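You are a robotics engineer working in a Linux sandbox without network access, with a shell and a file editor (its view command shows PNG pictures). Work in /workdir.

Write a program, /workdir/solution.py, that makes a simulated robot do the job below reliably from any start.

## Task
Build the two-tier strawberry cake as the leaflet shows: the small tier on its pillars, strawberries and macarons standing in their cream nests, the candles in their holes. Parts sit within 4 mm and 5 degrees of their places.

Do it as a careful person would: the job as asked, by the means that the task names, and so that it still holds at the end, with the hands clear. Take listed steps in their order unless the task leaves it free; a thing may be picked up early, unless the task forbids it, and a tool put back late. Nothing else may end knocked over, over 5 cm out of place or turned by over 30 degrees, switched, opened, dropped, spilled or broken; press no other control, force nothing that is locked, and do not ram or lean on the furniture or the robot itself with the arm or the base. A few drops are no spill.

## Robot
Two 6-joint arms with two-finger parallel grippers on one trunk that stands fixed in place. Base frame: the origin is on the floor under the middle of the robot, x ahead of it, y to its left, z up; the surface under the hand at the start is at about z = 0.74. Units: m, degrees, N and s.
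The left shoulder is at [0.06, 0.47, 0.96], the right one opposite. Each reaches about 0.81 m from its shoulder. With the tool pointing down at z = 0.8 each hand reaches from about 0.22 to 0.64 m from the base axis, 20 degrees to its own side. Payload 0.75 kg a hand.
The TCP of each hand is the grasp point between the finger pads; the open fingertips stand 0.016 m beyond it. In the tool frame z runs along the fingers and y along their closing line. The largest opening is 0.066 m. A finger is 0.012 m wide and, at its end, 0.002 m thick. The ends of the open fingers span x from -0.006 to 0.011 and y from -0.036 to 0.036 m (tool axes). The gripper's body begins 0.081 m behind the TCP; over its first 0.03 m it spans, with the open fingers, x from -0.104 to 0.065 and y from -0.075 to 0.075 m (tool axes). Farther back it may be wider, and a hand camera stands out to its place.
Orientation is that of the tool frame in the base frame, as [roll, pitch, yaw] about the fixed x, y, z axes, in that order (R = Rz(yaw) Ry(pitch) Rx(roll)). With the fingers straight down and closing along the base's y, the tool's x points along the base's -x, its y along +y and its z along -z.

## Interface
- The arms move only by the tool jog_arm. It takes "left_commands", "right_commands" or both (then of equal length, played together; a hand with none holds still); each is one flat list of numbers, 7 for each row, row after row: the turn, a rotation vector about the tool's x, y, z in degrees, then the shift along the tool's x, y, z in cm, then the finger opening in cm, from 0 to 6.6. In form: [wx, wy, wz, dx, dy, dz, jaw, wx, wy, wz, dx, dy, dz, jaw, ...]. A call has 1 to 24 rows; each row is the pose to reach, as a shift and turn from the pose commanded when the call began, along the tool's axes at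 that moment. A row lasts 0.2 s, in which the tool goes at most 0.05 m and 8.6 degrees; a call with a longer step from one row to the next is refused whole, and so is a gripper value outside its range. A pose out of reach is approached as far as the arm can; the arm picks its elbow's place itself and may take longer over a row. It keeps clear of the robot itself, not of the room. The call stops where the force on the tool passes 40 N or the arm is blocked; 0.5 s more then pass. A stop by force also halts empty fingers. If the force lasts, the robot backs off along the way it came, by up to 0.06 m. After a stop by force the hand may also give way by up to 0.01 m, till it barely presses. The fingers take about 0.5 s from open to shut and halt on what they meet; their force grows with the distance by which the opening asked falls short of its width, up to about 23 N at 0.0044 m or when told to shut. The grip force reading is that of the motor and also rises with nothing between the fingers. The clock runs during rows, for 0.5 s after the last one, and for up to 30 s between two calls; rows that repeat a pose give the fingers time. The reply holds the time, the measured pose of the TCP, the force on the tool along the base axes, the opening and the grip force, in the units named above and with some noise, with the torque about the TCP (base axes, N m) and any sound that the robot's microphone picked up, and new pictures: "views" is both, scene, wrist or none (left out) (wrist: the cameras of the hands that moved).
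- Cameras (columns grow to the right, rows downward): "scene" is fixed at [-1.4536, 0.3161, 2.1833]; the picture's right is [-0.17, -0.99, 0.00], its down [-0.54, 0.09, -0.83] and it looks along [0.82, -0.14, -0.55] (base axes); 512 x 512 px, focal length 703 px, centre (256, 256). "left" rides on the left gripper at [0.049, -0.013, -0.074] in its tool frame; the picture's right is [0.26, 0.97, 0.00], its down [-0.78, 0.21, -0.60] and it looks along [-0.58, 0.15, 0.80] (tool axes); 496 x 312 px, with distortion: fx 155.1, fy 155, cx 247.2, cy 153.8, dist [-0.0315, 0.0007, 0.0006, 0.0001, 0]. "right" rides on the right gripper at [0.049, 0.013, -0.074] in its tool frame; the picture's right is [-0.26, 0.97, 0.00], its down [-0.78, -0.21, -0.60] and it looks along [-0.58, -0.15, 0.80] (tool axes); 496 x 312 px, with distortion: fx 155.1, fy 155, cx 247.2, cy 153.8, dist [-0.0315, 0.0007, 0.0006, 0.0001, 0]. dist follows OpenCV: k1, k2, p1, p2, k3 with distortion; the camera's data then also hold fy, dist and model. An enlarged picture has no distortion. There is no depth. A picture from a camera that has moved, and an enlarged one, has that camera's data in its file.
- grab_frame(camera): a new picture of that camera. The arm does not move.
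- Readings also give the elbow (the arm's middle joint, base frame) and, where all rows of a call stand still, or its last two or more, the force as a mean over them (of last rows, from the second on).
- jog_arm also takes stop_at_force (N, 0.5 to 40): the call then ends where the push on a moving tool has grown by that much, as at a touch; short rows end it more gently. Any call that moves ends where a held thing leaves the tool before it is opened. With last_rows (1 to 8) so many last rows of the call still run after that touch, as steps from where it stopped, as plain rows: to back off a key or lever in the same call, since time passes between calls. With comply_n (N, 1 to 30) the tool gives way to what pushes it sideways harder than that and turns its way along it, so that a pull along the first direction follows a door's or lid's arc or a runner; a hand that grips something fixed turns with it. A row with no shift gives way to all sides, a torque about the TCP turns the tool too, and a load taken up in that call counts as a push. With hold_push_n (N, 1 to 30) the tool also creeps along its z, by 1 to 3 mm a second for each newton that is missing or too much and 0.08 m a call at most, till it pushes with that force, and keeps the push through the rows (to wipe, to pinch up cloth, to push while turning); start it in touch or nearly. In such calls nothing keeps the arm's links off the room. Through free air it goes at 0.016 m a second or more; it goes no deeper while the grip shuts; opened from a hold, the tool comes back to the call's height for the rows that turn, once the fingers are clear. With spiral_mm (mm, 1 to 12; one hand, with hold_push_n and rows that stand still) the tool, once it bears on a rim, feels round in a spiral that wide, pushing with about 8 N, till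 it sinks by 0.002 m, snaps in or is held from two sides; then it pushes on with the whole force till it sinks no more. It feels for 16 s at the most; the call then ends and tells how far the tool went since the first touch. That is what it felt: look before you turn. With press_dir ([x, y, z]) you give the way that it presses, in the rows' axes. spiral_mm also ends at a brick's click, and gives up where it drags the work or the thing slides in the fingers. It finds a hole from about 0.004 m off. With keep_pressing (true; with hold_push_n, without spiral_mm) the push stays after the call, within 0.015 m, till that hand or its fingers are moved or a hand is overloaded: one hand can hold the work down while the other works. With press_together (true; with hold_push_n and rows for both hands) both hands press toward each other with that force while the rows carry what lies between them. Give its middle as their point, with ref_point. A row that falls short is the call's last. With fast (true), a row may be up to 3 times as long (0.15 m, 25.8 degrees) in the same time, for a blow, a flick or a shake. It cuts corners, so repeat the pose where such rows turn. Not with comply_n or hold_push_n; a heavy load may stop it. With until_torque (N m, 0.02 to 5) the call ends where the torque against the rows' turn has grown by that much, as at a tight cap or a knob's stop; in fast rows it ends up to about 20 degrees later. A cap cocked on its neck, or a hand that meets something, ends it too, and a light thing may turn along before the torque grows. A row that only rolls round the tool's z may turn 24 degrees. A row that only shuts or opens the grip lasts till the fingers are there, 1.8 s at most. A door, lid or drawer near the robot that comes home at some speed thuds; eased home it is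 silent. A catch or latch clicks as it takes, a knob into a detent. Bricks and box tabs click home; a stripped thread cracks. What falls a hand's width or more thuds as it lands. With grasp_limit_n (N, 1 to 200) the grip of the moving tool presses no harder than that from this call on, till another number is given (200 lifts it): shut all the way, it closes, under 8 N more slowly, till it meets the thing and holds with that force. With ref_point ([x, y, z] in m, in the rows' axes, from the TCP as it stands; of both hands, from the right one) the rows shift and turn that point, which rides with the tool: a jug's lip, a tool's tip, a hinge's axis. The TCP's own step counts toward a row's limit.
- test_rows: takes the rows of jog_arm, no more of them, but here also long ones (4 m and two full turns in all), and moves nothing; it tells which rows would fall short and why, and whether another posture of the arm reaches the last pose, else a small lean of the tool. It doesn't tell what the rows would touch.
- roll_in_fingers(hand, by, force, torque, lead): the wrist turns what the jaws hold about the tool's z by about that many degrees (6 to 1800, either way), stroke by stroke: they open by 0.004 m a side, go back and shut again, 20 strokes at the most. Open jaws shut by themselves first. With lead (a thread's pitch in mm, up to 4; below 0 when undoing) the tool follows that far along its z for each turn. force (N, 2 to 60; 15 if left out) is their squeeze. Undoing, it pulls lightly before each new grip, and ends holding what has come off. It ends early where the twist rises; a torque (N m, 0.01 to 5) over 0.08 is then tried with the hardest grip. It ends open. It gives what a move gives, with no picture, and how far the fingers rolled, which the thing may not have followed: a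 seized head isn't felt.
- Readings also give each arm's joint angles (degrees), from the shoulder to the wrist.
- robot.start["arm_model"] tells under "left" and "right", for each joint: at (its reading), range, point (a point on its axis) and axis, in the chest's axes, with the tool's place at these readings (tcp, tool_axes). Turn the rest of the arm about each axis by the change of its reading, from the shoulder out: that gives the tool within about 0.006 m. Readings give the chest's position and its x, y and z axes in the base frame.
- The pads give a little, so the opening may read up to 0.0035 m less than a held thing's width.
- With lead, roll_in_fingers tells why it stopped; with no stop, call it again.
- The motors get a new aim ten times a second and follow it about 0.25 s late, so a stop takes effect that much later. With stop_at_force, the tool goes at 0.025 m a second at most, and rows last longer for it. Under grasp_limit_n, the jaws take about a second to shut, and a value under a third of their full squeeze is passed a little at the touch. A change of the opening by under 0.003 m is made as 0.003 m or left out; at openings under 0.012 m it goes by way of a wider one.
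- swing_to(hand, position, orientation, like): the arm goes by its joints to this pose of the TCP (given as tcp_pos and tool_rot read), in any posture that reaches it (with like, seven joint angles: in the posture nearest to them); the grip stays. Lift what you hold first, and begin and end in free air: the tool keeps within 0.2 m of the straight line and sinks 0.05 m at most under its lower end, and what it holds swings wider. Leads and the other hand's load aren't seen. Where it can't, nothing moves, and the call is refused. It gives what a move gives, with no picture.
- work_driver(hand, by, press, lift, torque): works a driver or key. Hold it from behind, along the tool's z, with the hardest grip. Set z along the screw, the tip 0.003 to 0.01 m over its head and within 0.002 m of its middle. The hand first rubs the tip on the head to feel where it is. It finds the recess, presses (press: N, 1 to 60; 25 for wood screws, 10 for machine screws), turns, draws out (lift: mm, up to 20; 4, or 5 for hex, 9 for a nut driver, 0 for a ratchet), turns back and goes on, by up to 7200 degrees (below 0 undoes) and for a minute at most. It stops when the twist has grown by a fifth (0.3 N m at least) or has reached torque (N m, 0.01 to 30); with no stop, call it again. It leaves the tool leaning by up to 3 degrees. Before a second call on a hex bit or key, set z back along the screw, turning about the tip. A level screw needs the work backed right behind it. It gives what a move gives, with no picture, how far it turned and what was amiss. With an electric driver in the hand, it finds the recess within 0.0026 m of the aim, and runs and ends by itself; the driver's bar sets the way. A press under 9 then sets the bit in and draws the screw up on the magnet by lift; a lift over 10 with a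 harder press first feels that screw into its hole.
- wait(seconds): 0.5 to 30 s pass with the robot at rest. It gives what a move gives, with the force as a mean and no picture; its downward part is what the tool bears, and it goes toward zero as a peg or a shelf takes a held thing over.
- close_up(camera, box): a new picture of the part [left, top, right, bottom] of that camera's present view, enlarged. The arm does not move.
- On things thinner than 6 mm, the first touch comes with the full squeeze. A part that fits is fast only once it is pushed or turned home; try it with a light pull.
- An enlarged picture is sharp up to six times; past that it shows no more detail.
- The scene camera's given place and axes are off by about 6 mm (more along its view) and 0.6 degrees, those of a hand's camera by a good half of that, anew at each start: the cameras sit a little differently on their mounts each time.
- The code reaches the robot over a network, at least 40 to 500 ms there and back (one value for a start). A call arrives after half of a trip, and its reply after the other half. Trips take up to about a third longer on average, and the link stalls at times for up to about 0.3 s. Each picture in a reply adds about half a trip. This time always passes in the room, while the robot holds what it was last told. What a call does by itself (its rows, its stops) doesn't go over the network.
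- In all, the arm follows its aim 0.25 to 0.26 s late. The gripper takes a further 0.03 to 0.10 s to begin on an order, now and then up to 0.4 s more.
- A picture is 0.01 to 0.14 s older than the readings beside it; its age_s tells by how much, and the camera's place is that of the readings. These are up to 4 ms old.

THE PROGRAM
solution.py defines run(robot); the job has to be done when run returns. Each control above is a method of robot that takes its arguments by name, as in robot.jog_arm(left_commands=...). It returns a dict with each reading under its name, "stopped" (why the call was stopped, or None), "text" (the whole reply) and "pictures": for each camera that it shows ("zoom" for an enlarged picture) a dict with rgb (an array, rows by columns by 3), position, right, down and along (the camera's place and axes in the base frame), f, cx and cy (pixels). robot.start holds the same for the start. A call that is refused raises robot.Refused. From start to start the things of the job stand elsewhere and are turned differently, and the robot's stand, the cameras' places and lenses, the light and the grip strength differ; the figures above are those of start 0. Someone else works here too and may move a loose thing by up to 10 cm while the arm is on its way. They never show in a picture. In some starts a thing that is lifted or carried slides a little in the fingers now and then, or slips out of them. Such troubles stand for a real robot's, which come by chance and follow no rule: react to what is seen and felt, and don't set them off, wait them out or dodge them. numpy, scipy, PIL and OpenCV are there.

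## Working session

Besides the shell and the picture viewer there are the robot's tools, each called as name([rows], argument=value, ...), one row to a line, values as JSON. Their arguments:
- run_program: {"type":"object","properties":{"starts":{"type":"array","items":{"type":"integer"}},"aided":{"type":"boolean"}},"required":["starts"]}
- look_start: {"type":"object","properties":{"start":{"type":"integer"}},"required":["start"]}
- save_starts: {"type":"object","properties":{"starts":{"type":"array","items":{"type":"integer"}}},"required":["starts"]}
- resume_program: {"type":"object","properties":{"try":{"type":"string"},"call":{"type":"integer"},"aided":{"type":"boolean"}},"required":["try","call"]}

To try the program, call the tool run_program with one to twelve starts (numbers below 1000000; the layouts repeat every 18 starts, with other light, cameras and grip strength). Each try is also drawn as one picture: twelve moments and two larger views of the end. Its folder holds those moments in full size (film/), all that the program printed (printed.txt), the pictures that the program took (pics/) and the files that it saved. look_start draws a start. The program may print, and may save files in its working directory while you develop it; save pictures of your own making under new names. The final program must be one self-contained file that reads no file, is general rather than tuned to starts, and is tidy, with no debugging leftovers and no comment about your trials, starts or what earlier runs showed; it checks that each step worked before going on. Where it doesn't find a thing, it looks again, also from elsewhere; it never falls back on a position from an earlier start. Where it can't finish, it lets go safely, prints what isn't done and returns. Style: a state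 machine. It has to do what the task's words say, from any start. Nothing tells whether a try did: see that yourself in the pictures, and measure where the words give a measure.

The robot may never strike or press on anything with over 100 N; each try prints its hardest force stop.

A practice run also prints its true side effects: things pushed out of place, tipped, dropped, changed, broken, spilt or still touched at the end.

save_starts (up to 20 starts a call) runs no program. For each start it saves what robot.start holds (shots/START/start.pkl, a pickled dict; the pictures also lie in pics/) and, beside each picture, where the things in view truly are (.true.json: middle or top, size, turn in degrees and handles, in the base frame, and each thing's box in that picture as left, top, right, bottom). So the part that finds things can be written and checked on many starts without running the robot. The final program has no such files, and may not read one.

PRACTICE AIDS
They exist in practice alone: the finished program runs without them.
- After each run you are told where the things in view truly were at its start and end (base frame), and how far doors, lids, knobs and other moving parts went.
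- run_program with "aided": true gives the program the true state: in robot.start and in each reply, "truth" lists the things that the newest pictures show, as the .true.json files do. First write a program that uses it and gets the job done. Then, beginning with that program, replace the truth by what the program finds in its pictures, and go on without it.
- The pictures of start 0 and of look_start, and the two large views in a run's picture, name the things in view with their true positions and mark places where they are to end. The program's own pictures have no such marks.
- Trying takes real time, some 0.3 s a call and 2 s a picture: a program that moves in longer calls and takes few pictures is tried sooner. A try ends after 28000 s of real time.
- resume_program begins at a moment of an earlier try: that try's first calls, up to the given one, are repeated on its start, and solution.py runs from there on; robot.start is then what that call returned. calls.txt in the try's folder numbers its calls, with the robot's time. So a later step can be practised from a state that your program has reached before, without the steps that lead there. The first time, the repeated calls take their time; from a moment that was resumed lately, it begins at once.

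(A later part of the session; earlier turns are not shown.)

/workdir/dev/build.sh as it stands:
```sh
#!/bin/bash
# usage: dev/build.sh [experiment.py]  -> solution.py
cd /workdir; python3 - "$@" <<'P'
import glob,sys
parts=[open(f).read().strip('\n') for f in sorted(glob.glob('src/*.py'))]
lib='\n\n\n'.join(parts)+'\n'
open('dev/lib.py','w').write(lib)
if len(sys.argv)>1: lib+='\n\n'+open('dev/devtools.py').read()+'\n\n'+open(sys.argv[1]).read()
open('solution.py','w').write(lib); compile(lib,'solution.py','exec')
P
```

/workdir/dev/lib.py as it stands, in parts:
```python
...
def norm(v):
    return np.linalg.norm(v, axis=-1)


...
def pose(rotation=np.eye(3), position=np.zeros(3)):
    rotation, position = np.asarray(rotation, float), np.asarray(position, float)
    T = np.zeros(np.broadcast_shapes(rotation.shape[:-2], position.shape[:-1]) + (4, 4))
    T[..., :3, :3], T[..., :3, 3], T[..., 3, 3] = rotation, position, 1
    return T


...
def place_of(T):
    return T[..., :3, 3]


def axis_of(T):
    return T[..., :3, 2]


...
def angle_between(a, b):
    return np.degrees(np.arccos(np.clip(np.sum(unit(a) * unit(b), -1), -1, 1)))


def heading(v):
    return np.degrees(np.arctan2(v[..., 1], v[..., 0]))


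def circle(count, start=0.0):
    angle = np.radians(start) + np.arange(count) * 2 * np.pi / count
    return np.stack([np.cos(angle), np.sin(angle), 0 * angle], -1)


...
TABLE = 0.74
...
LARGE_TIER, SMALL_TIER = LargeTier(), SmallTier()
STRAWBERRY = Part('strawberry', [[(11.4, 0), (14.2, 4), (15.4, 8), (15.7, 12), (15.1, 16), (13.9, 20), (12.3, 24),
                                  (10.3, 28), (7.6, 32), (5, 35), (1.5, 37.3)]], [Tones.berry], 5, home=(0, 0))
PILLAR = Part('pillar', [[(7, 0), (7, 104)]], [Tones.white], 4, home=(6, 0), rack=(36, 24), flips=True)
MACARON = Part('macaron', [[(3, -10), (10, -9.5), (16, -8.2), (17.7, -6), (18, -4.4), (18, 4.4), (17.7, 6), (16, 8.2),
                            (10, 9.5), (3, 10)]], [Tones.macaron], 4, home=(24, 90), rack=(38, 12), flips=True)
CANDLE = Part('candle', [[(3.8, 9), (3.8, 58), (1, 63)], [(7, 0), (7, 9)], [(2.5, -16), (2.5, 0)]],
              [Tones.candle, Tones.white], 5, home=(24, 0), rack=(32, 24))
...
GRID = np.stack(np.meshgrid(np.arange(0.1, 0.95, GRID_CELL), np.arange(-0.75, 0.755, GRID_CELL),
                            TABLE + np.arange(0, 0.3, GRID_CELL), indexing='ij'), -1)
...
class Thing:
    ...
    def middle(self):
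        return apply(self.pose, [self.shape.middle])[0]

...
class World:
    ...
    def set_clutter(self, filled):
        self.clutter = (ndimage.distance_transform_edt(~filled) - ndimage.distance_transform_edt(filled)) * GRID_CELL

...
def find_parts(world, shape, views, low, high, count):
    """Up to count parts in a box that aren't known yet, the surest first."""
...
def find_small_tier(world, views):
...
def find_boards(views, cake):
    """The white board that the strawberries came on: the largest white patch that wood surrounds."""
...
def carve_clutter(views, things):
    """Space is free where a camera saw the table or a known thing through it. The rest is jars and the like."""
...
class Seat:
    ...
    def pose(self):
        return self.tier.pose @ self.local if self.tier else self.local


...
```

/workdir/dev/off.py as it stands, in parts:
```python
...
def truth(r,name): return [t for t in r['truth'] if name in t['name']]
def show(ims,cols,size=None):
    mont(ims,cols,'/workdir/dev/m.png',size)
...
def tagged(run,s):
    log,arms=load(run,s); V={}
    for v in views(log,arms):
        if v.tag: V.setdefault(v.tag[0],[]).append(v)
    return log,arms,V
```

```bash
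cd /workdir; cat src/50_calibration.py src/55_world.py src/60_search.py
```

```text
# ---------------------------------------------------------------------------
# Calibration: the large tier is the target that both hands' cameras measure
# ---------------------------------------------------------------------------

def cake_template(yaw, scale, cell):
    half = int(0.13 / cell)
    template = np.zeros((2 * half + 1,) * 2, np.float32)
    corners = np.array([[1, 1, 0], [1, -1, 0], [-1, -1, 0], [-1, 1, 0]]) * [0.0133, 0.0151, 0]

    def cells(frame, points):
        return np.round((apply(turn(2, yaw) @ frame, points)[..., :2] * scale / cell + half) * 16).astype(np.int32)

    cv2.fillPoly(template, [cells(np.eye(4), 0.116 * circle(60))], -1, shift=4)
    cv2.fillPoly(template, [cells(np.eye(4), 0.107 * circle(60))], 1, shift=4)
    cv2.polylines(template, [*cells(ROUND_NESTS, 0.018 * circle(24)), *cells(SQUARE_NESTS, corners)], True, -2, 3,
                  shift=4)
    return template / np.float32(scale ** 2)


def spot_cake(view, near, span, yaws):
    """A rough pose of the large tier from one view, even by an arm that isn't calibrated yet."""
    cell, level = 0.002, TABLE + CAKE_HEIGHT
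    line = np.arange(-span - 0.13, span + 0.13, cell)
    x, y = np.meshgrid(near[0] + line, near[1] + line)
    pink, shown = view.read(Tones.icing, np.stack([x, y, 0 * x + level], -1))
    pink, best = np.float32((pink - 0.5) * shown), (-np.inf,)
    for yaw, scale in zip(*combinations(yaws, (0.92, 1, 1.08))):
        template = cake_template(yaw, scale, cell)
        _, score, _, corner = cv2.minMaxLoc(cv2.matchTemplate(pink, template, cv2.TM_CCORR))
        best = max(best, (score, yaw, scale, *line[np.add(corner, len(template) // 2)]))
    _, yaw, scale, dx, dy = best
    eye = place_of(view.camera)
    return shift(eye + (np.array([near[0] + dx, near[1] + dy, level]) - eye) / scale) @ turn(2, yaw)


def fit_cake(view, guess):
    fit = Fit(LARGE_TIER, guess, [view], freedom=(10, 10, 10, 5, 5, 5), reach=7, slop=(0.15, 0.05))
    return fit if fit.support > 0.3 and fit.matched.sum() > 80 else None


def balance_white(view, cake):
    """Make the cream look white to this camera."""
    rings = apply(cake @ ROUND_NESTS, 0.018 * circle(24) + 5 * MM * Z).reshape(-1, 3)
    pixels, _ = view.project(rings)
    colours = view.sample(view.rgb, pixels)[view.sample(view.clear, pixels) > 0]
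    if len(colours) > 20:
        view.arm.white = view.arm.white * np.median(colours, 0)


class Calibration:
    """Finds the offsets of the joints, the cameras' true mounts and the pose of the large tier."""

    def __init__(self, arms):
        self.arms, self.sightings = arms, []

    def add(self, view, fit):
        spread = fit.covariance + np.diag([0.4, 0.4, 0.4, 0.15, 0.15, 0.15]) ** 2
        self.sightings.append((view.arm, view.read_q, invert(view.camera) @ fit.pose,
                               np.linalg.inv(np.linalg.cholesky(spread))))

    def solve(self, cake):
        """Returns the cake's pose and each sighting's misfit in standard deviations."""
        owner, read_q, seen, whiten = (np.array(column) for column in zip(*self.sightings))
        expected = np.concatenate([[1.2, 0.3, 0.3, 3, 3, 3, 4, 4, 4, 0.4, 0.4, 0.4]] * 2 + [[200, 200, 1, 20]])

        def cake_at(x):
            return shift([*(place_of(cake)[:2] + x[24:26] * MM), TABLE + CAKE_HEIGHT + x[26] * MM]) @ turn(
                2, heading(cake[:3, 0]) + x[27])

        def misfits(x):
            cameras = np.zeros_like(seen)
            for arm, own in zip(self.arms, x[:24].reshape(2, 12)):
                cameras[owner == arm] = (arm.forward(read_q[owner == arm] + own[:6])
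                                         @ shift(own[6:9] * MM) @ arm.stated_mount @ nudge([0, 0, 0, *own[9:]]))
            return (whiten @ as_nudge(invert(cameras @ seen) @ cake_at(x))[..., None])[..., 0]

        x = np.zeros(28)
        for scale in (30, 5, 2):
            x = least_squares(lambda x: np.concatenate([misfits(x).ravel(), x / expected]), x, loss='cauchy',
                              f_scale=scale, x_scale=np.minimum(expected, 3), max_nfev=25).x
        for arm, own in zip(self.arms, x[:24].reshape(2, 12)):
            arm.offsets = own[:6]
            arm.mount = shift(own[6:9] * MM) @ arm.stated_mount @ nudge([0, 0, 0, *own[9:]])
        return cake_at(x), norm(misfits(x)) / np.sqrt(6)


def find_cake(world, arm):
    """Look from high up, at one stretch of the table after another, till the large tier shows."""
    for x, y in ((0.48, 0), (0.55, 0.1), (0.4, -0.1), (0.6, -0.15), (0.4, 0.25), (0.48, 0)):
        target = np.array([x, y, TABLE + CAKE_HEIGHT])
        world.travel(arm, world.vantage(arm, target, (0.3, 0.36), lambda q, side: norm(q - PARK) / 300 - side[:, 2]))
        view = arm.look_at(target, 0.22)
        brightest = view.rgb.min(-1) > np.percentile(view.rgb.min(-1), 99)
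        arm.white = arm.white * np.median(view.rgb[brightest], 0)
        guess = spot_cake(arm.look_at(target, 0.22), target, 0.2, np.arange(-45, 45, 5))
        view = arm.look_at(place_of(guess), 0.13)
        fit = fit_cake(view, spot_cake(view, place_of(guess), 0.03, np.arange(-45, 45, 4)))
        if fit:
            balance_white(view, fit.pose)
            return fit.pose
    raise Trouble('the large tier is nowhere to be seen')


def calibrate(world, count=10):
    """Each camera measures the large tier from postures as unlike each other as can be. Returns its pose."""
    calibration = Calibration(world.arms)
    for arm in world.arms:
        world.travel(world.other(arm), PARK)
        cake, visited, seen = find_cake(world, arm), [], 0

        def likeness(q, side):
            gaps = [norm((q - old) * [1, 1.5, 1.5, 1, 1.3, 0.7]) for old in visited or [q + 1]]
            return 3 * np.maximum(np.abs(q[:, [3, 5]]) - [70, 100], 0).sum(1) - np.min(gaps, 0) + 0.2 * norm(q - arm.q)

        while seen < count:
            if len(visited) > 2 * count:
                raise Trouble(f'the {arm.name} camera could not be calibrated')
            visited.append(world.vantage(arm, place_of(cake), (0.19, 0.33), likeness, lowest=42))
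            world.travel(arm, visited[-1])
            view = arm.look_at(place_of(cake), 0.125)
            fit = fit_cake(view, spot_cake(view, place_of(cake), 0.06, heading(cake[:3, 0]) + np.arange(-8, 9, 4)))
            if fit:
                calibration.add(view, fit)
                seen += 1
                if seen in (4, count):
                    cake, misfits = calibration.solve(cake)
    return cake, misfits
# ---------------------------------------------------------------------------
# What is known of the table, and how to move and look without touching it
# ---------------------------------------------------------------------------

GRID_CELL = 0.01
GRID = np.stack(np.meshgrid(np.arange(0.1, 0.95, GRID_CELL), np.arange(-0.75, 0.755, GRID_CELL),
                            TABLE + np.arange(0, 0.3, GRID_CELL), indexing='ij'), -1)
TALLEST = 0.16          # space that has not been seen counts as filled to this height
FAR = 0.05              # greater clearances are all alike


class Thing:
    def __init__(self, shape, pose, at_home=False):
        self.shape, self.pose, self.at_home = shape, pose, at_home
        self.seat = None

    @property
    def middle(self):
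        return apply(self.pose, [self.shape.middle])[0]

    def distance(self, points):
        return self.shape.distance((points - place_of(self.pose)) @ self.pose[:3, :3])


def body_spheres(arm, q, opening=None):
    """Spheres [..., n, 4] that fill the forearm, the hand and what it holds; with an opening, the empty hand."""
    frames, own = arm.links(q), np.vstack([FINGERS, HAND])
    if opening is None:
        opening = max(arm.width, arm.jaw)
        if arm.held:
            skin = apply(arm.grip, arm.held.shape.skin)
            own = np.vstack([own, np.column_stack([skin, np.full(len(skin), MM)])])
    spread = np.outer(np.sign(own[:, 1]) * (np.arange(len(own)) < len(FINGERS)), Y)
    hand = apply(frames[-1], own[:, :3] + np.multiply.outer(opening, spread) / 2)
    centres = np.concatenate([apply(frames[2], np.outer(np.linspace(0, 0.26, 7), Z)), hand], -2)
    radii = np.broadcast_to(np.append(np.full(7, 0.04), own[:, 3]), centres.shape[:-1])
    return np.concatenate([centres, radii[..., None]], -1)


class World:
    def __init__(self, robot):
        self.arms = Arm(robot, 'left'), Arm(robot, 'right')
        self.things = [Thing(block, np.eye(4)) for block in ROBOT_BODY]
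        self.cake = self.small_tier = None
        self.racks, self.boards = [], []
        self.random = np.random.default_rng(0)
        self.set_clutter(GRID[..., 2] < TABLE + TALLEST)

    def other(self, arm):
        return self.arms[arm is self.arms[0]]

    def ground(self, point):
        """The height of the table or of the board under a point."""
        return TABLE + BOARD_HEIGHT * any(board.distance(np.append(point[:2], TABLE + 0.004)) < 0 for board in self.boards)

    def parts(self, shape):
        return [thing for thing in self.things if thing.shape is shape]

    def look(self, arm, target, radius, subject=None):
        """A picture of a place, with the other arm and the parts in front of it masked."""
        view, other = arm.look_at(target, radius), self.other(arm)
        eye = place_of(view.camera)
        for thing in self.things:
            if isinstance(thing.shape, Part) and thing is not subject and norm(thing.middle - eye) < norm(target - eye):
                view.hide(apply(thing.pose, thing.shape.skin), 3)
        for points in (*finger_points(other.width), HAND[:, :3]):
            view.hide(apply(other.tool, points), 3)
        return view

    def set_clutter(self, filled):
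        self.clutter = (ndimage.distance_transform_edt(~filled) - ndimage.distance_transform_edt(filled)) * GRID_CELL

    def clutter_clearance(self, spheres):
        cells = np.moveaxis(spheres[..., :3] - GRID[0, 0, 0], -1, 0) / GRID_CELL
        return (ndimage.map_coordinates(self.clutter, cells, order=1, mode='nearest') - spheres[..., 3]).min(-1)

    def clearance(self, spheres, ignore=()):
        """From the table and the known things."""
        points, radii = spheres[..., :3], spheres[..., 3]
        gaps = np.minimum(points[..., 2] - TABLE - radii, FAR)
        for thing in self.things:
            if thing not in ignore and not any(arm.held is thing for arm in self.arms):
                near = norm(points - thing.middle) - radii < thing.shape.size + FAR
                gaps[near] = np.minimum(gaps[near], thing.distance(points[near]) - radii[near])
        return gaps.min(-1)

    def room(self, arm, q):
        """The least clearance of an arm in free air, also from clutter and from the other arm."""
        spheres, other = body_spheres(arm, q), self.other(arm)
        return np.min([self.clearance(spheres), self.clutter_clearance(spheres),
                       spheres_apart(spheres, body_spheres(other, other.q)) - 0.03], 0)

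    def apart(self, arm, q, postures):
        """Which of an arm's postures q leave room for the other arm in all of its postures."""
        spheres = body_spheres(self.other(arm), np.array(postures)).reshape(-1, 4)
        return spheres_apart(body_spheres(arm, q), spheres) > 0.055

    def make_way(self, arm, postures):
        other = self.other(arm)
        if not self.apart(other, other.q, postures):
            self.travel(other, PARK)

    def travel(self, arm, goal):
        """Swing to joint angles, by way of higher postures where something is in between."""
        def raised(q, by):
            return np.clip(q + by * np.array([0, -1, 0.3, 0, 0.7, 0]), JOINT_LOW + 3, JOINT_HIGH - 3)

        start = arm.q
        if np.abs(goal - start).max() < 1.5:
            return
        routes = [[start, goal]]
        for by in (10, 22, 40):
            routes += [[start, raised((start + goal) / 2, by), goal], [start, raised(start, by), raised(goal, by), goal]]
        routes += [[start, raised(start, 25), PARK, raised(goal, 25), goal], [start, PARK, goal]]
        routes += [[start, raised((start + goal) / 2 + self.random.normal(0, 25, 6), 20), goal] for _ in range(20)]
        ends = self.room(arm, np.array([start, goal]))
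        best = (-np.inf, None)
        for route in routes:
            way = np.vstack([np.linspace(a, b, int(np.abs(b - a).max() / 2.5) + 3) for a, b in zip(route, route[1:])])
            run = np.append(0, np.cumsum(norm(np.diff(place_of(arm.forward(way)), axis=0))))
            wanted = np.minimum(np.minimum(ends[0] + 0.15 * run, ends[1] + 0.15 * (run[-1] - run)), 0.028)
            spare = (self.room(arm, way) - wanted).min()
            best = max(best, (spare, route), key=lambda option: option[0])
            if spare > -0.003:
                break
        if best[0] < -0.012:
            raise Trouble(f'no free way for the {arm.name} arm')
        for q in best[1][1:]:
            arm.swing(q)

    def vantage(self, arm, target, distances, cost, lowest=20, ignore=(), allowed=None):
        """Joint angles from which the camera sees the target past the fingers, at the least cost(q, direction)."""
        def spread(low, high):
            return self.random.uniform(low, high, 9000)

        towards = turn(2, spread(0, 360)) @ turn(1, np.degrees(np.arccos(spread(np.sin(np.radians(lowest)), 1))))
        cameras = (shift(target) @ towards @ shift(np.outer(spread(*distances), Z)) @ turn(0, 180)
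                   @ turn(2, spread(0, 360)) @ turn(1, spread(-28, 28)) @ turn(0, -spread(17, 27)))
        q = arm.solve(cameras @ invert(arm.mount))
        reached = arm.within_limits(q, slack=-4)
        q, eyes = q[reached], place_of(cameras)[reached]
        order = np.argsort(cost(q, unit(eyes - target)))
        for batch in np.array_split(order, len(order) // 40 + 1):
            sight = target + np.linspace(0.02, 0.2, 19)[:, None] * unit(eyes[batch] - target)[:, None]
            good = ((self.room(arm, q[batch]) > 0.02)
                    & (self.clearance(np.pad(sight, ((0, 0), (0, 0), (0, 1))), ignore) > 0.004))
            if allowed:
                good &= allowed(q[batch])
            if good.any():
                return q[batch[np.argmax(good)]]
        raise Trouble(f'the {arm.name} camera has no place to look from')


def spheres_apart(these, those):
    these, those = these[..., these.reshape(-1, *these.shape[-2:])[0, :, 3] > 0.009, :], those[those[:, 3] > 0.009]
    return (norm(these[..., None, :3] - those[:, :3]) - these[..., None, 3] - those[:, 3]).min((-1, -2))
# ---------------------------------------------------------------------------
# Finding things in pictures
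# ---------------------------------------------------------------------------

def lattice(low, high, cell):
    return np.stack(np.meshgrid(*[np.arange(a, b + cell / 2, cell) for a, b in zip(low, high)], indexing='ij'), -1)


def directions(spacing):
    """Unit vectors all around, about that many degrees apart."""
    tilts = np.linspace(0, 180, int(180 / spacing) + 1)
    return np.vstack([np.sin(tilt) * circle(int(np.sin(tilt) * 360 / spacing) + 1) + np.cos(tilt) * Z
                      for tilt in np.radians(tilts)])


def likely_poses(shape, views, low, high, axes, cell):
    """Poses in a box, best first, at which the shape is filled with its colour and the space around it is not."""
    points = lattice(low - shape.size / 2 * np.array([1, 1, 0]), high + shape.size / 2, cell).astype(np.float32)
    colour = vote(views, shape.materials[0], points)
    radius, z = shape.pieces[0].T
    centre = (z[0] + z[-1]) / 2 * Z
    rings = [(np.interp(level, z, radius), level * Z - centre) for level in np.linspace(z[0], z[-1], 9)[1:-1]]
    core = np.vstack([max(r - 0.003, 0.001) * circle(4, 40 * k) + at for k, (r, at) in enumerate(rings)])
    halo = np.vstack([(r + 0.009) * circle(4, 40 * k) + at for k, (r, at) in enumerate(rings)])
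    promise = colour - 0.5 * ndimage.uniform_filter(colour, int((4 * radius.max() + 0.02) / cell))
    promise *= np.all((points >= low) & (points <= high), -1)
    seeds = np.argsort(-promise, axis=None)[:min(np.sum(promise > 0.25), 4000)]
    seeds = np.column_stack(np.unravel_index(seeds, promise.shape))
    frames = frame_along(axes)

    def mean_colour(offsets):
        cells = np.clip(seeds[:, None] + np.round(offsets / cell).astype(int), 0, np.array(colour.shape) - 1)
        return colour[cells[..., 0], cells[..., 1], cells[..., 2]].mean(1)

    scores = np.array([mean_colour(apply(T, core)) - 0.6 * mean_colour(apply(T, halo)) for T in frames])
    order = np.argsort(-scores.max(0))[:np.sum(scores.max(0) > 0.2)]
    return shift(points[tuple(seeds[order].T)]) @ frames[scores.argmax(0)[order]] @ shift(-centre)


def best_views(views, shape, T, count=6):
    shown = [view for view in views if view.shows(apply(T, shape.skin)).mean() > 0.5]
    return sorted(shown, key=lambda view: norm(place_of(view.camera) - place_of(T)) / view.f)[:count]


def fit_at_home(shape, guess, views, reach=6.0):
    """Fit a part that stands as parts do at the start: in its rack, or upright on the table or the board."""
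    freedom = (0.7, 5, 5, 10, 1, 0.01) if shape.tilt else (5, 5, 0.7, 1, 1, 0.01)
    return Fit(shape, guess, views, freedom, reach, floor=TABLE + (shape.rack.top if shape.rack else 0))


def fit_anyhow(world, shape, guess, views):
    """The part near a guess and how well it fits: at home if that explains the pictures about as well."""
    views, middle = best_views(views, shape, guess), apply(guess, [shape.middle])[0]
    core = np.mean(shape.pieces[0][[0, -1], 1]) * Z
    turns = turn(0, [0] if shape.flips else [0, 180])
    if shape is STRAWBERRY:
        turns = invert(pose(guess[:3, :3])) @ turn(2, np.arange(0, 360, 60)) @ turn(1, 100)
    fits = [Fit(shape, start, views, (6, 6, 6, 25, 25, 0.01), reach=6) for start in guess @ shift(core) @ turns @ shift(-core)]
    loose = max(fits, key=lambda fit: fit.support)
    height = shape.home if shape.rack else world.ground(middle)
    home = fit_at_home(shape, shift([*middle[:2], height]) @ turn(2, heading(axis_of(loose.pose))) @ turn(1, shape.tilt), views)
    if home.support + 0.06 > loose.support:
        return Thing(shape, home.pose, at_home=True), home.support + 0.06
    return Thing(shape, loose.pose), loose.support


def find_parts(world, shape, views, low, high, count):
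    """Up to count parts in a box that aren't known yet, the surest first."""
    def is_new(poses):
        points = apply(poses, [shape.middle])
        spheres = np.pad(points, ((0, 0), (0, 0), (0, 1)))
        return ((world.clearance(spheres, ignore=world.racks) > 0.4 * min(shape.pieces[0][:, 0].max(), 0.01))
                & (world.clutter_clearance(spheres) > -0.012))

    axes = np.vstack([Z, directions(14 if shape.size > 0.03 else 40)])
    poses = likely_poses(shape, views, low, high, axes, 0.005 if norm(high - low) > 0.5 else 0.004)
    poses, found = poses[is_new(poses)], []
    while len(poses) and len(found) < 2 * count + 2:
        thing, support = fit_anyhow(world, shape, poses[0], views)
        found.append((support * is_new(thing.pose[None])[0], thing))
        middles = apply(poses, [shape.middle])[:, 0]
        poses = poses[(Thing(shape, poses[0]).distance(middles) > 0.012) & (thing.distance(middles) > 0.012)]
    parts = []
    for support, thing in sorted(found, key=lambda entry: -entry[0]):
        if support > 0.55 and all(other.distance(thing.middle) > 0.004 for other in parts):
            parts.append(thing)
    return parts[:count]


def find_small_tier(world, views):
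    poses = likely_poses(SMALL_TIER, views, np.array([0.2, -0.56, 0.775]), np.array([0.8, 0.56, 0.785]), Z[None], 0.008)
    poses = poses[world.cake.distance(place_of(poses)) > 0.05]
    if len(poses):
        fit = fit_small_tier(shift([*place_of(poses[0])[:2], TABLE - SMALL_TIER.foot]), views)
        if fit.support > 0.5:
            return Thing(SMALL_TIER, fit.pose)


def fit_small_tier(guess, views):
    """The dark holes and the pale handles tell how it is turned; then its edges are fitted."""
    views = best_views(views, SMALL_TIER, guess)
    guess = Fit(SMALL_TIER, guess, views, (8, 8, 1, 0.01, 0.01, 0.01), reach=8).pose
    poses = guess @ turn(2, np.arange(0, 360, 3))
    handles = np.array([[x, y, z] for x, z in ((81, -25), (-81, -25), (73, -48), (-73, -48)) for y in (-9, 0, 9)]) * MM
    score = (vote(views, Tones.hole, apply(poses, place_of(CANDLE_HOLES) - MM * Z)).mean(1)
             + vote(views, Tones.white, apply(poses, handles)).mean(1))
    return Fit(SMALL_TIER, poses[np.argmax(score)], views, (4, 4, 1, 0.3, 0.3, 5), reach=3)


def find_boards(views, cake):
    """The white board that the strawberries came on: the largest white patch that wood surrounds."""
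    cell = 0.005
    points = lattice((0.2, -0.6, TABLE + BOARD_HEIGHT), (0.8, 0.6, TABLE + BOARD_HEIGHT), cell)[:, :, 0]
    white = (vote(views, Tones.white, points) + vote(views, Tones.berry, points) > 0.6) & (cake.distance(points) > 0.015)
    labels, count = ndimage.label(ndimage.binary_opening(white, np.ones((7, 7))))
    boards = []
    for patch in (labels == k + 1 for k in range(count)):
        border = ndimage.binary_dilation(patch, iterations=4) & ~ndimage.binary_dilation(patch, iterations=2)
        if patch.sum() * cell ** 2 > 0.012 and np.mean(vote(views, Tones.wood, points[border]) > 0.4) > 0.65:
            centre, size, yaw = cv2.minAreaRect(np.float32(points[patch][:, :2]))
            half = np.array(size) / 2 / MM + 4
            boards.append(Thing(Block((*-half, 0), (*half, BOARD_HEIGHT / MM)), shift([*centre, TABLE]) @ turn(2, yaw)))
    return boards


def carve_clutter(views, things):
    """Space is free where a camera saw the table or a known thing through it. The rest is jars and the like."""
    free = GRID[..., 2] > TABLE + TALLEST
    for view in views:
        tones = Tones(view.rgb)
        known = np.any([view.cover(apply(thing.pose, thing.shape.skin)) for thing in things], 0)
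        ours = np.max([tones.white(), tones.icing(), tones.berry(), tones.macaron(), tones.candle()], 0)
        explained = ndimage.uniform_filter(np.float32(tones.wood() + known * ours > 0.5), 5)
        seen_through, shown = view.read_image(explained, GRID)
        free |= shown & (seen_through > 0.8)
    standing = ~free & (np.cumsum(~free, 2) > 0.6 * np.arange(1, free.shape[2] + 1))
    heights = ndimage.grey_opening((standing * (GRID[..., 2] - TABLE + GRID_CELL / 2)).max(2), 3)
    return GRID[..., 2] - TABLE < np.where(heights > 0.05, ndimage.grey_dilation(heights, 3), -1)[..., None]
```

```bash
cd /workdir; cat src/70_planning.py dev/devtools.py dev/e1.py dev/off.py dev/t3.py dev/t4.py
```

```text
# ---------------------------------------------------------------------------
# Choosing the arm, the grip and the way for a part
# ---------------------------------------------------------------------------

PAD = 0.003 * X         # the middle of the fingers' ends, in the tool frame
SPARE = 0.013           # how much wider than a part the fingers open beside it
STAND_OFF = 0.05
HOVER = 0.014
PILLAR_DEPTH = 0.06
AROUND = turn(2, np.arange(0, 360, 7.5))


class Seat:
    """A place for a part: on a tier, or on the table on the way there. depth: how far the part sinks into it."""

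    def __init__(self, shape, tier, local, depth):
        self.shape, self.tier, self.local, self.depth = shape, tier, local, depth
        self.part = None

    @property
    def pose(self):
        return self.tier.pose @ self.local if self.tier else self.local


class Grips:
    """Ways to hold a part: poses of the tool in the part's frame, with the widths held and what speaks against each."""

    def __init__(self, tool, width, cost):
        self.tool, self.width, self.cost = tool, np.broadcast_to(width, len(tool)), np.broadcast_to(cost, len(tool))

    def __add__(self, other):
        return Grips(*(np.concatenate(pair) for pair in zip(vars(self).values(), vars(other).values())))


def side_grips(shape, heights, tilts, depths, cost=0):
    """The fingers close across the part's axis. The first height and the first depth are the best."""
    height, tilt, roll, depth = combinations(np.array(heights) * MM, tilts, (0, 180), np.array(depths) * MM)
    tool = shift(np.outer(height, Z)) @ turn(1, 180 - tilt) @ turn(2, roll) @ shift(-np.outer(depth, Z) - PAD)
    cost += np.abs(height / MM - heights[0]) / 15 + np.abs(depth / MM - depths[0]) / 6 + ((tilt - 35) / 50) ** 2
    return Grips(tool, 2 * shape.radius_at(height), cost)


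def face_grips(depths):
    side, depth = combinations((90, -90), np.array(depths) * MM)
    return Grips(turn(0, side) @ shift(-np.outer(depth, Z) - PAD), 0.02, np.abs(depth / MM - depths[0]) / 6)


GRIPS = {PILLAR: side_grips(PILLAR, (88, 96), np.arange(15, 125, 7.5), (6,)),
         STRAWBERRY: side_grips(STRAWBERRY, (16, 19), np.arange(0, 125, 7.5), (10, 12)),
         MACARON: face_grips((9, 11, 13)) + side_grips(MACARON, (0,), np.arange(20, 161, 10), (11,), cost=4),
         CANDLE: side_grips(CANDLE, (38, 50), np.arange(15, 125, 7.5), (7,))}


def way_back(tool):
    """The direction in which the open hand comes and goes: between backward and upward, along the fingers' faces."""
    back, across = Z - axis_of(tool), tool[..., :3, 1]
    return unit(back - across * np.sum(back * across, -1, keepdims=True))


def awkwardness(q):
    return (np.maximum(40 - q[..., 2], 0) / 7 + np.maximum(28 - q[..., 4], 0) / 9
            + (q[..., 3] / 100) ** 2 + (q[..., 5] / 160) ** 4)


def stance_costs(world, arm, part, tools, widths, rise, ignore=()):
    """What speaks against each tool pose at a part: the open hand must come and go, the shut one rise and sink."""
    back = way_back(tools)
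    moves = [(0 * back, widths + SPARE), (0.016 * back, widths + SPARE), (0.033 * back, widths + SPARE),
             (STAND_OFF * back, widths + 2 * SPARE), (rise / 2 * Z + 0 * back, widths), (rise * Z + 0 * back, widths)]
    q = np.array([arm.solve(shift(step) @ tools) for step, _ in moves])
    good = np.flatnonzero(np.all(arm.within_limits(q) & (np.abs(q - q[0]).max(-1) < 45), 0))
    gaps, loose_gaps = np.full((2, len(tools)), -1.0)
    gaps[good] = loose_gaps[good] = FAR
    for k, (_, openings) in enumerate(moves):
        spheres = body_spheres(arm, q[k, good], openings[good])
        gaps[good] = np.minimum(gaps[good], world.clearance(spheres, ignore=(part, *ignore)))
        if k < 4:
            gaps[good] = np.minimum(gaps[good], (part.distance(spheres[..., :3]) - spheres[..., 3]).min(-1) + MM)
        loose_gaps[good] = np.minimum(loose_gaps[good], world.clutter_clearance(spheres))
        good = good[(gaps[good] > MM) & (loose_gaps[good] > 0)]
    costs = np.full(len(tools), np.inf)
    costs[good] = (awkwardness(q[:, good]).max(0) + np.maximum(6 - gaps[good] / MM, 0) ** 2 / 4
                   + np.maximum(2 - loose_gaps[good] / 0.01, 0) ** 2)
    return costs


def best_stances(world, arm, part, rise, ignore=()):
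    """For each grip: the least cost around the part's axis, and that tool pose in the part's frame."""
    grips = GRIPS[part.shape]
    local = AROUND[:, None] @ grips.tool
    costs = stance_costs(world, arm, part, (part.pose @ local).reshape(-1, 4, 4), np.tile(grips.width, len(AROUND)),
                         rise, ignore).reshape(len(AROUND), -1)
    return costs.min(0), local[costs.argmin(0), np.arange(len(grips.tool))]


def rise_from(part):
    """How far a part must rise to come free."""
    return HOVER + (part.seat.depth if part.seat else 0.018 if part.at_home and part.shape.rack else 0.007)


class Move:
    """One arm takes a part to a seat."""

    def __init__(self, cost, arm, part, seat, part_pose, pick, place, width):
        self.cost, self.arm, self.part, self.seat = cost, arm, part, seat
        self.part_pose, self.pick, self.place, self.width = part_pose, pick, place, width


class Planner:
    """Plans moves in the world as it is now."""

    def __init__(self, world):
        self.world, self.known = world, {}

    def stances(self, arm, part, T, rise):
        key = (arm, T.tobytes())
            self.known[key] = best_stances(self.world, arm, Thing(part.shape, T), rise, ignore=(part,))

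    def direct(self, part, seat, source=None):
        """The best move of a part to a seat, from where it is or from another seat; None if there is none."""
        starts, grips, best = [source.pose if source else part.pose], GRIPS[part.shape], None
        if part.shape is PILLAR:
            starts.append(starts[0] @ shift(PILLAR.top * Z) @ turn(0, 180))
        for arm in self.world.arms:
            place_costs, places = self.stances(arm, part, seat.pose, seat.depth + HOVER)
            for start in starts if np.isfinite(place_costs).any() else ():
                pick_costs, picks = self.stances(arm, part, start, source.depth + HOVER if source else rise_from(part))
                costs = grips.cost + pick_costs + place_costs
                k = np.argmin(costs)
                if costs[k] < (best.cost if best else np.inf):
                    best = Move(costs[k], arm, part, seat, start, picks[k], places[k], grips.width[k])
        return best

    def plan(self, part, seat, stages):
        """The first move of the best way to a seat, which may lead over one of the stages."""
        best = self.direct(part, seat)
        for stage in stages if best is None or best.cost > 9 else ():
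            first = self.direct(part, stage)
            second = first and self.direct(part, seat, source=stage)
            if second:
                first.cost += second.cost + 3
                best = first if best is None or first.cost < best.cost else best
        return best
import pickle, time, traceback
np.set_printoptions(precision=2,suppress=True,linewidth=200)
LOG=open('dbg.txt','w')
def dbg(*a): print(*a,file=LOG,flush=True)
class Rec:
    def __init__(s,robot):
        s.r=robot; s.T={}; s.log=[('start',{},robot.start)]; s.start=robot.start; s.Refused=robot.Refused; s.last=robot.start
    def __getattr__(s,n):
        def f(**k):
            t=time.time(); r=getattr(s.r,n)(**k); s.T[n]=s.T.get(n,0)+np.array([1,time.time()-t]); s.log.append((n,k,r))
            if 'time_s' in r: s.last=r
            return r
        return f
    def save(s,name='log.pkl'): pickle.dump(s.log,open(name,'wb'))
def radial(arm,p,tilt,roll=0,daz=0):
    p=np.asarray(p,float); return shift(p)@turn(2,heading(p-arm.shoulder)+daz)@turn(1,180-tilt)@turn(2,roll)
def truth(r,name): return [t for t in r['truth'] if name in t['name']]
def run(robot):
    rb=Rec(robot); t0=time.time()
    try: experiment(rb)
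    except Exception: dbg(traceback.format_exc()); print(traceback.format_exc()[-300:])
    dbg('real',round(time.time()-t0),'cpu',round(time.process_time()),rb.T); rb.save(); LOG.close()
def tag(rb,*t): rb.log.append(('tag',t,{}))
def begin(rb):
    w=World(rb); t=time.time()
    for a in w.arms: a.renew_aim()
    C,m=calibrate(w); tr=truth(rb.start,'large')[0]
    dbg('cal',round(time.time()-t),len(rb.log),place_of(C)*1000,round(heading(C[:3,0]),1),tr['centre'],tr['yaw'],np.percentile(m,[50,100]))
    w.cake=Thing(LARGE_TIER,C); w.things.append(w.cake); w.off=place_of(C)-np.array(tr['centre']); w.off[2]=0
    rb.log.append(('cal',{},dict(cake=C,arms={a.name:(a.offsets,a.mount,a.white) for a in w.arms})))
    return w
def experiment(rb):
    w=begin(rb); tag(rb,'survey')
    for arm in w.arms[::-1]:
        w.travel(w.other(arm),PARK); s=arm.side
        for (x,y,az) in ((.33,.05,60),(.62,.08,120),(.7,.25,170),(.68,.48,200),(.45,.5,250),(.45,.28,0),(.3,.35,300),(.55,.35,110)):
            t=np.array([x,s*y,TABLE]); d=unit(np.array([np.cos(np.radians(az)),s*np.sin(np.radians(az)),1.5]))
            w.travel(arm,w.vantage(arm,t,(.3,.38),lambda q,side:norm(side-d)+norm(q-PARK)/400,lowest=35,ignore=w.things))
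            arm.look((0,0,260,164)); arm.look((236,0,496,164))
    T={}
    for n,k,r in rb.log:
        for t in r.get('truth',[]): T[t['name'],tuple(t['centre'])]=dict(t)
    w.set_clutter((GRID[...,2]<TABLE+.02)|((GRID[...,2]<TABLE+.15)&((GRID[...,0]>.74)|(np.abs(GRID[...,1])>.49))))
    for t in T.values():
        if 'large' not in t['name']:
            h=np.array(t['size'])*500; h[:2]=h[:2].max()+(25 if 'pillar' in t['name'] else 0); t['th']=Thing(Block(-h,h),shift(np.array(t['centre'])+w.off)); w.things.append(t['th'])
    for name,rad,key in (('strawb',.028,lambda t:norm(np.array(t['centre'][:2])-[.35,.3])),('macaron',.035,lambda t:-t['centre'][1]),('candle',.055,lambda t:-t['centre'][1]),('small',.09,lambda t:0)):
        if not any(name in t['name'] for t in T.values()): continue
        t=min([t for t in T.values() if name in t['name']],key=key); p=t['th'].middle; arm=w.arms[int(p[1]<0)]; tag(rb,name,p)
        for az,el in ((180,0),(270,5),(120,5),(225,10),(180,80)):
            d=(turn(2,az*-arm.side)@turn(1,-el))[:3,0]
            try: w.travel(arm,w.vantage(arm,p,(.13+rad/2,.18+rad/2),lambda q,side:norm(side-d)+norm(q-arm.q)/800,lowest=5,ignore=[t['th']])); arm.look_at(p,rad)
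            except Trouble as e: dbg(e,rb.last['text'][:400],arm.q)
import pickle,sys,glob,time,os
sys.path.insert(0,'/workdir/dev'); from lib import *; from mont import mont
np.set_printoptions(precision=2,suppress=True,linewidth=200)
def load(run,start=''):
    log=pickle.load(open(glob.glob(f'/workdir/runs/{run:03d}_start{start}*/log.pkl')[0],'rb'))
    class RB: start=log[0][2]
    return log,{h:Arm(RB,h) for h in('left','right')}
def views(log,arms):
    for i,(n,k,r) in enumerate(log[1:]):
        if 'left_tcp_pos' in r:
            for a in arms.values(): a.take(r)
        if n=='cal':
            for h,a in arms.items(): a.offsets,a.mount,a.white=r['arms'][h]
        if n=='close_up' and k['camera']!='scene':
            a=arms[k['camera']]; p=r['pictures']['zoom']; a.refine(camera_pose(p)@invert(a.stated_mount),10); v=View(p,a); v.i=i+1; v.raw=p['rgb']; v.tag=next((x[1] for x in log[i+1::-1] if x[0]=='tag'),None); yield v
def draw(v,shape=None,T=None,im=None,col=(0,255,0),z=2):
    if im is None:
        im=np.clip(v.rgb*200,0,255).astype(np.uint8)[...,::-1].copy(); c,_=cv2.findContours(v.clear,cv2.RETR_LIST,cv2.CHAIN_APPROX_NONE); cv2.drawContours(im,c,-1,(0,200,255),1); im=cv2.resize(im,None,fx=z,fy=z,interpolation=cv2.INTER_CUBIC)
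    if shape is not None:
        cam=invert(T)@v.camera; p,n,k=shape.outline(place_of(cam))
        for u in v.project(p,cam)[0]:
            if np.abs(u).max()<2000: cv2.circle(im,tuple(np.round((u*z-.5)*16).astype(int)),14,col,-1,cv2.LINE_AA,4)
    return im
def truth(r,name): return [t for t in r['truth'] if name in t['name']]
def show(ims,cols,size=None):
    mont(ims,cols,'/workdir/dev/m.png',size)
if os.path.exists('/workdir/dev/m.png'): os.remove('/workdir/dev/m.png')
def rect(v,O,u,w,us,ws,ppm=6,grid=10):
    U,W=np.meshgrid(np.arange(us[0],us[1],1/ppm),np.arange(ws[1],ws[0],-1/ppm))
    px,_=v.project(O+U[...,None]*MM*u+W[...,None]*MM*w); im=np.clip(v.sample(v.rgb,px)*200,0,255).astype(np.uint8)[...,::-1].copy(); ov=im.copy()
    for a in range(-300,301,grid):
        x=int(round((a-us[0])*ppm)); y=int(round((ws[1]-a)*ppm))
        cv2.line(ov,(x,0),(x,9999),(0,255,255),1); cv2.line(ov,(0,y),(9999,y),(0,255,255),1)
        cv2.putText(im,str(a),(x+1,10),0,.35,(0,0,0),1); cv2.putText(im,str(a),(1,y-1),0,.35,(0,0,0),1)
    return cv2.addWeighted(im,.78,ov,.22,0)
def side(v,O,us,ws,ppm=6,grid=10):
    u=unit(np.cross(O-place_of(v.camera),Z)); return rect(v,O,u,Z,us,ws,ppm,grid)
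def tagged(run,s):
    log,arms=load(run,s); V={}
    for v in views(log,arms):
        if v.tag: V.setdefault(v.tag[0],[]).append(v)
    return log,arms,V
from off import *
ims=[]
for s in (1,6,9):
    log,arms,V=tagged(25,s); vs=V['survey']; C=[r for n,k,r in log if n=='cal'][0]['cake']; cake=Thing(LARGE_TIER,C); known=[cake]; t=time.time()
    off=(place_of(C)-truth(log[0][2],'large')[0]['centre'])*[1,1,0]
    TR={(t['name'],tuple(t['centre'])):t for n,k,r in log[:130] for t in r.get('truth',[])}
    lo,hi=np.array([.2,-.56,.745]),np.array([.8,.56,.81])
    P=likely_poses(SMALL_TIER,vs,lo,hi,Z[None],.008); P=P[norm(place_of(P)-place_of(C))>.17]
    f=fit_small_tier(shift([*place_of(P[0])[:2],.801]),vs); tr=[t for t in TR.values() if 'small' in t['name']][0]
    print('small',f.support,(place_of(f.pose)-off-tr['centre'])*1000,heading(f.pose[:3,0])-tr['yaw'],round(time.time()-t,1)); known.append(Thing(SMALL_TIER,f.pose))
    for sh in (STRAWBERRY,MACARON,CANDLE,PILLAR):
        F=find_parts(sh,vs,lo,hi,known,sh.count+2); print(sh.name,round(time.time()-t,1))
        T=np.array([t['centre'] for t in TR.values() if sh.name in t['name']]+[[9,9,9]])
        for sup,th in F:
            d=(th.middle-off-T); d=d[np.argmin(norm(d))]*1000
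            print('   %.2f'%sup,(th.middle*1000).round(),d.round() if norm(d)<20 else '??',round(angle_between(axis_of(th.pose),Z)),end=';')
        print(); known+=[th for _,th in F[:sh.count]]
    B=find_board(vs,cake); print([(b.middle,b.shape.half) for b in B]); known+=B
    H=carve_clutter(vs,known).sum(2); print(round(time.time()-t,1))
    im=cv2.resize(cv2.applyColorMap(np.clip(H*15,0,255).astype(np.uint8),cv2.COLORMAP_JET)[::-1,::-1],None,fx=4,fy=4,interpolation=cv2.INTER_NEAREST)
    for th in known: cv2.circle(im,(int((.755-th.middle[1])*400),int((.945-th.middle[0])*400)),3,(255,255,255),-1)
    ims.append(im)
show(ims,2)
from off import *
import json
def layout(s):
    st=pickle.load(open(f'/workdir/shots/{s}/start.pkl','rb'))
    class RB: start=st
    w=World(RB); w.set_clutter(GRID[...,2]<TABLE-1+(GRID[...,0]>.9)*1.1); T={}
    for f in glob.glob(f'/workdir/shots/{s}/pics/*.true.json'):
        d=json.load(open(f)); d=d if isinstance(d,list) else d.get('things',d)
        for t in d: T[t['name'],tuple(t['centre'])]=t
    get=lambda n:[t for t in T.values() if n in t['name']]
    c=get('large')[0]; w.cake=Thing(LARGE_TIER,shift([*c['centre'][:2],.814])@turn(2,(c['yaw']+45)%90-45))
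    c=get('small')[0]; w.small_tier=Thing(SMALL_TIER,shift([*c['centre'][:2],.801])@turn(2,c['yaw'])); w.things+=[w.cake,w.small_tier]
    for sh in (PILLAR,CANDLE,STRAWBERRY):
        for t in get(sh.name):
            w.things.append(Thing(sh,shift([*t['centre'][:2],sh.home]),True))
            if sh.rack: w.racks.append(Thing(sh.rack,shift([*t['centre'][:2],TABLE])))
    w.things+=w.racks
    return w
def mincost(w,sh,T,rise):
    o=[]
    for a in w.arms:
        c,l=best_stances(w,a,Thing(sh,T),rise); o.append((c+GRIPS[sh].cost).min())
    return min(o)
if __name__=='__main__':
  for s in range(18):
    w=layout(s); t=time.time(); C=w.cake.pose; out=[]
    seats=sorted([Seat(PILLAR,w.cake,h@shift(-PILLAR_DEPTH*Z),PILLAR_DEPTH) for h in HOLES],key=lambda x:-norm(place_of(x.pose)-w.arms[1].shoulder))
    for seat in seats:
        pl=Planner(w); ms=[m for m in (pl.direct(p,seat) for p in w.parts(PILLAR) if not p.seat) if m]
        if ms: m=min(ms,key=lambda m:m.cost); m.part.pose=seat.pose; m.part.seat=seat; out.append(round(m.cost))
        else: out.append('X'); w.things.append(Thing(PILLAR,seat.pose)); w.things[-1].seat=seat
    b=[mincost(w,STRAWBERRY,C@n,.021) for n in ROUND_NESTS]; w.things+=[Thing(STRAWBERRY,C@n) for n in ROUND_NESTS]
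    m=[mincost(w,MACARON,C@n@shift(.018*Z)@turn(1,90),.021) for n in SQUARE_NESTS]
    print(s,place_of(C)[:2],round(heading(C[:3,0])),out,np.round(b),np.round(m),round(time.time()-t,1))
```

View /workdir/start0/pics/000_scene.png

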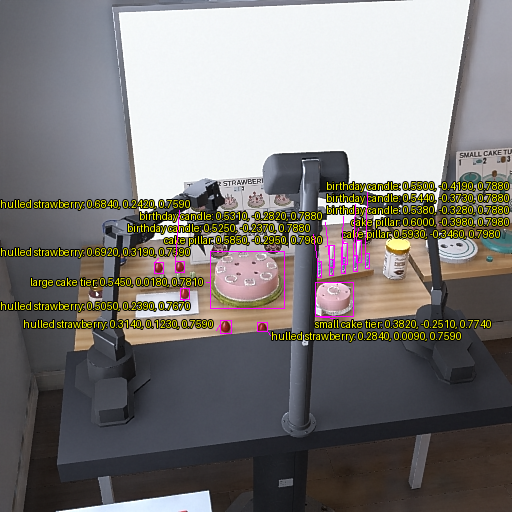

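```bash
cd /workdir; cat > dev/t3.py <<'E'
from off import *
ims=[]
def offline_world(log,arms):
    class RB: start=log[0][2]
    w=World(RB); w.arms=(arms['left'],arms['right'])
    C=[r for n,k,r in log if n=='cal'][0]['cake']; w.cake=Thing(LARGE_TIER,C); w.things.append(w.cake)
    w.off=(place_of(C)-truth(log[0][2],'large')[0]['centre'])*[1,1,0]
    return w
if __name__=='__main__':
  for s in (1,6,9):
    log,arms,V=tagged(25,s); vs=V['survey']; w=offline_world(log,arms); t=time.time(); off=w.off
    TR={(t['name'],tuple(t['centre'])):t for n,k,r in log[:130] for t in r.get('truth',[])}
    lo,hi=np.array([.2,-.56,.745]),np.array([.8,.56,.81])
    st=find_small_tier(w,vs); tr=[t for t in TR.values() if 'small' in t['name']][0]
    print('small',(place_of(st.pose)-off-tr['centre'])*1000,heading(st.pose[:3,0])-tr['yaw'],round(time.time()-t,1)); w.things.append(st)
    w.boards=find_boards(vs,w.cake); w.things+=w.boards
    w.set_clutter(carve_clutter(vs,w.things[3:])); 
    H0=(w.clutter<0).sum(2)
    w.set_clutter(GRID[...,2]<TABLE-1+(GRID[...,0]>.9)*1.1)
    for sh in (STRAWBERRY,MACARON,CANDLE,PILLAR):
        F=find_parts(w,sh,vs,lo,hi,sh.count+2); print(sh.name,round(time.time()-t,1))
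        T=np.array([t['centre'] for t in TR.values() if sh.name in t['name']]+[[9,9,9]])
        for th in F:
            d=(th.middle-off-T); d=d[np.argmin(norm(d))]*1000
            print('   ',th.at_home,(th.middle*1000).round(),d.round() if norm(d)<20 else '??',round(angle_between(axis_of(th.pose),Z)),end=';')
        print(); w.things+=F[:sh.count]
    H=carve_clutter(vs,w.things[3:]).sum(2); print(round(time.time()-t,1))
    for H in (H0,H):
        im=cv2.resize(cv2.applyColorMap(np.clip(H*15,0,255).astype(np.uint8),cv2.COLORMAP_JET)[::-1,::-1],None,fx=3,fy=3,interpolation=cv2.INTER_NEAREST)
        for th in w.things[3:]: cv2.circle(im,(int((.755-th.middle[1])*300),int((.945-th.middle[0])*300)),3,(255,255,255),-1)
        ims.append(im)
  show(ims,2)
E
dev/build.sh; cd dev; python3 t3.py
```

```text
small [-2.4   2.45 27.76] -0.6012027325531619 0.3
strawberry 4.6
    False [445.  87. 754.] [2. 3. 0.] 119;    True [647. 377. 756.] [ 5.  0. -3.] 2;    True [723. 273. 756.] [ 4.  0. -3.] 4;    True [289. 301. 758.] [ 3.  2. -1.] 0;    False [325. -49. 751.] [ 2. -1. -8.] 60;
macaron 6.3
    True [609. 132. 764.] [1. 1. 0.] 89;    True [608. 184. 764.] [2. 0. 0.] 88;    True [606. 288. 764.] [3. 0. 0.] 89;    True [607. 236. 764.] [2. 0. 0.] 87;    False [548.  75. 763.] ?? 63;    False [620.  41. 755.] ?? 110;
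candle 9.0
    True [ 583. -290.  788.] [-2.  0. -0.] 0;    True [ 584. -244.  788.] [-2.  0. -0.] 1;    True [ 582. -337.  787.] [-2. -0. -1.] 1;    True [ 581. -429.  787.] [-1. -0. -1.] 2;    False [ 581. -383.  787.] [-2. -0. -1.] 0;
pillar 11.7
    True [ 632. -310.  798.] [-4.  1.  0.] 2;    True [ 632. -363.  798.] [-3.  1.  0.] 0;    True [ 631. -415.  798.] [-3.  1. -0.] 0;    True [ 634. -260.  799.] [-3. -0.  1.] 1;    False [716.  67. 746.] ?? 97;    False [708. 414. 799.] ?? 47;
12.4
small [-2.5  -1.26 27.67] 0.11360492152812185 0.3
strawberry 4.3
    False [404. 136. 752.] [-1. -1. -2.] 122;    True [334. 399. 758.] [-3. -1. -1.] 2;    True [662. 273. 757.] [-0. -0. -2.] 3;    True [544. 410. 757.] [-2.  0. -2.] 2;    True [637. 418. 757.] [-1.  1. -2.] 4;
macaron 5.7
    True [583. 181. 764.] ?? 88;    True [583. 234. 765.] ?? 87;    True [583. 286. 764.] ?? 87;    True [583. 337. 764.] ?? 92;
candle 7.7
    True [ 583. -215.  788.] [-2. -1. -0.] 1;    True [ 583. -261.  788.] [-2. -1.  0.] 0;    True [ 583. -307.  787.] [-2. -1. -1.] 1;    True [ 582. -353.  788.] [-2. -1.  0.] 1;    True [ 583. -400.  787.] [-1. -2. -1.] 2;    False [774. 467. 773.] ?? 64;
pillar 10.1
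    True [ 633. -333.  799.] [-3. -1.  1.] 0;    True [ 633. -386.  797.] [-3. -2. -1.] 0;    True [ 635. -281.  798.] [-2. -1. -0.] 1;    True [ 636. -230.  798.] [-1. -1. -0.] 0;    False [701. 129. 750.] ?? 54;    False [702.  94. 749.] ?? 43;
10.7
small [ 1.99 -0.04 25.74] 0.18355484532801825 0.2
strawberry 3.9
    True [267. 218. 758.] [-1. -3. -1.] 1;    False [653. 216. 749.] [ -1.   1. -10.] 39;    True [514. 160. 766.] [ 2. -2. -1.] 2;    False [673. 316. 747.] [  4.   1. -12.] 145;    True [470. 216. 766.] [-0. -3. -1.] 2;
macaron 5.3
    True [592. 159. 764.] ?? 92;    True [593. 315. 765.] [-1. -0.  1.] 84;    True [592. 211. 765.] ?? 86;    True [593. 263. 765.] [-0.  0.  1.] 96;    False [553.  77. 769.] ?? 61;    False [636.  21. 754.] ?? 98;
candle 7.4
    True [ 553. -271.  787.] [ 2.  0. -1.] 1;    True [ 566. -315.  787.] [ 2.  0. -1.] 0;    True [ 593. -403.  786.] [ 3.  2. -2.] 2;    True [ 606. -448.  786.] [ 3.  0. -2.] 2;    False [ 579. -359.  787.] [ 2.  0. -1.] 0;    False [742. 424. 760.] ?? 142;
pillar 9.7
    True [ 620. -318.  797.] [ 0.  2. -1.] 1;    True [ 606. -269.  798.] [1. 1. 0.] 1;    True [ 635. -368.  798.] [ 1.  2. -0.] 0;    True [ 650. -418.  797.] [ 1.  2. -1.] 0;    False [740. 415. 764.] ?? 134;    False [702.  67. 758.] ?? 54;
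10.3
```

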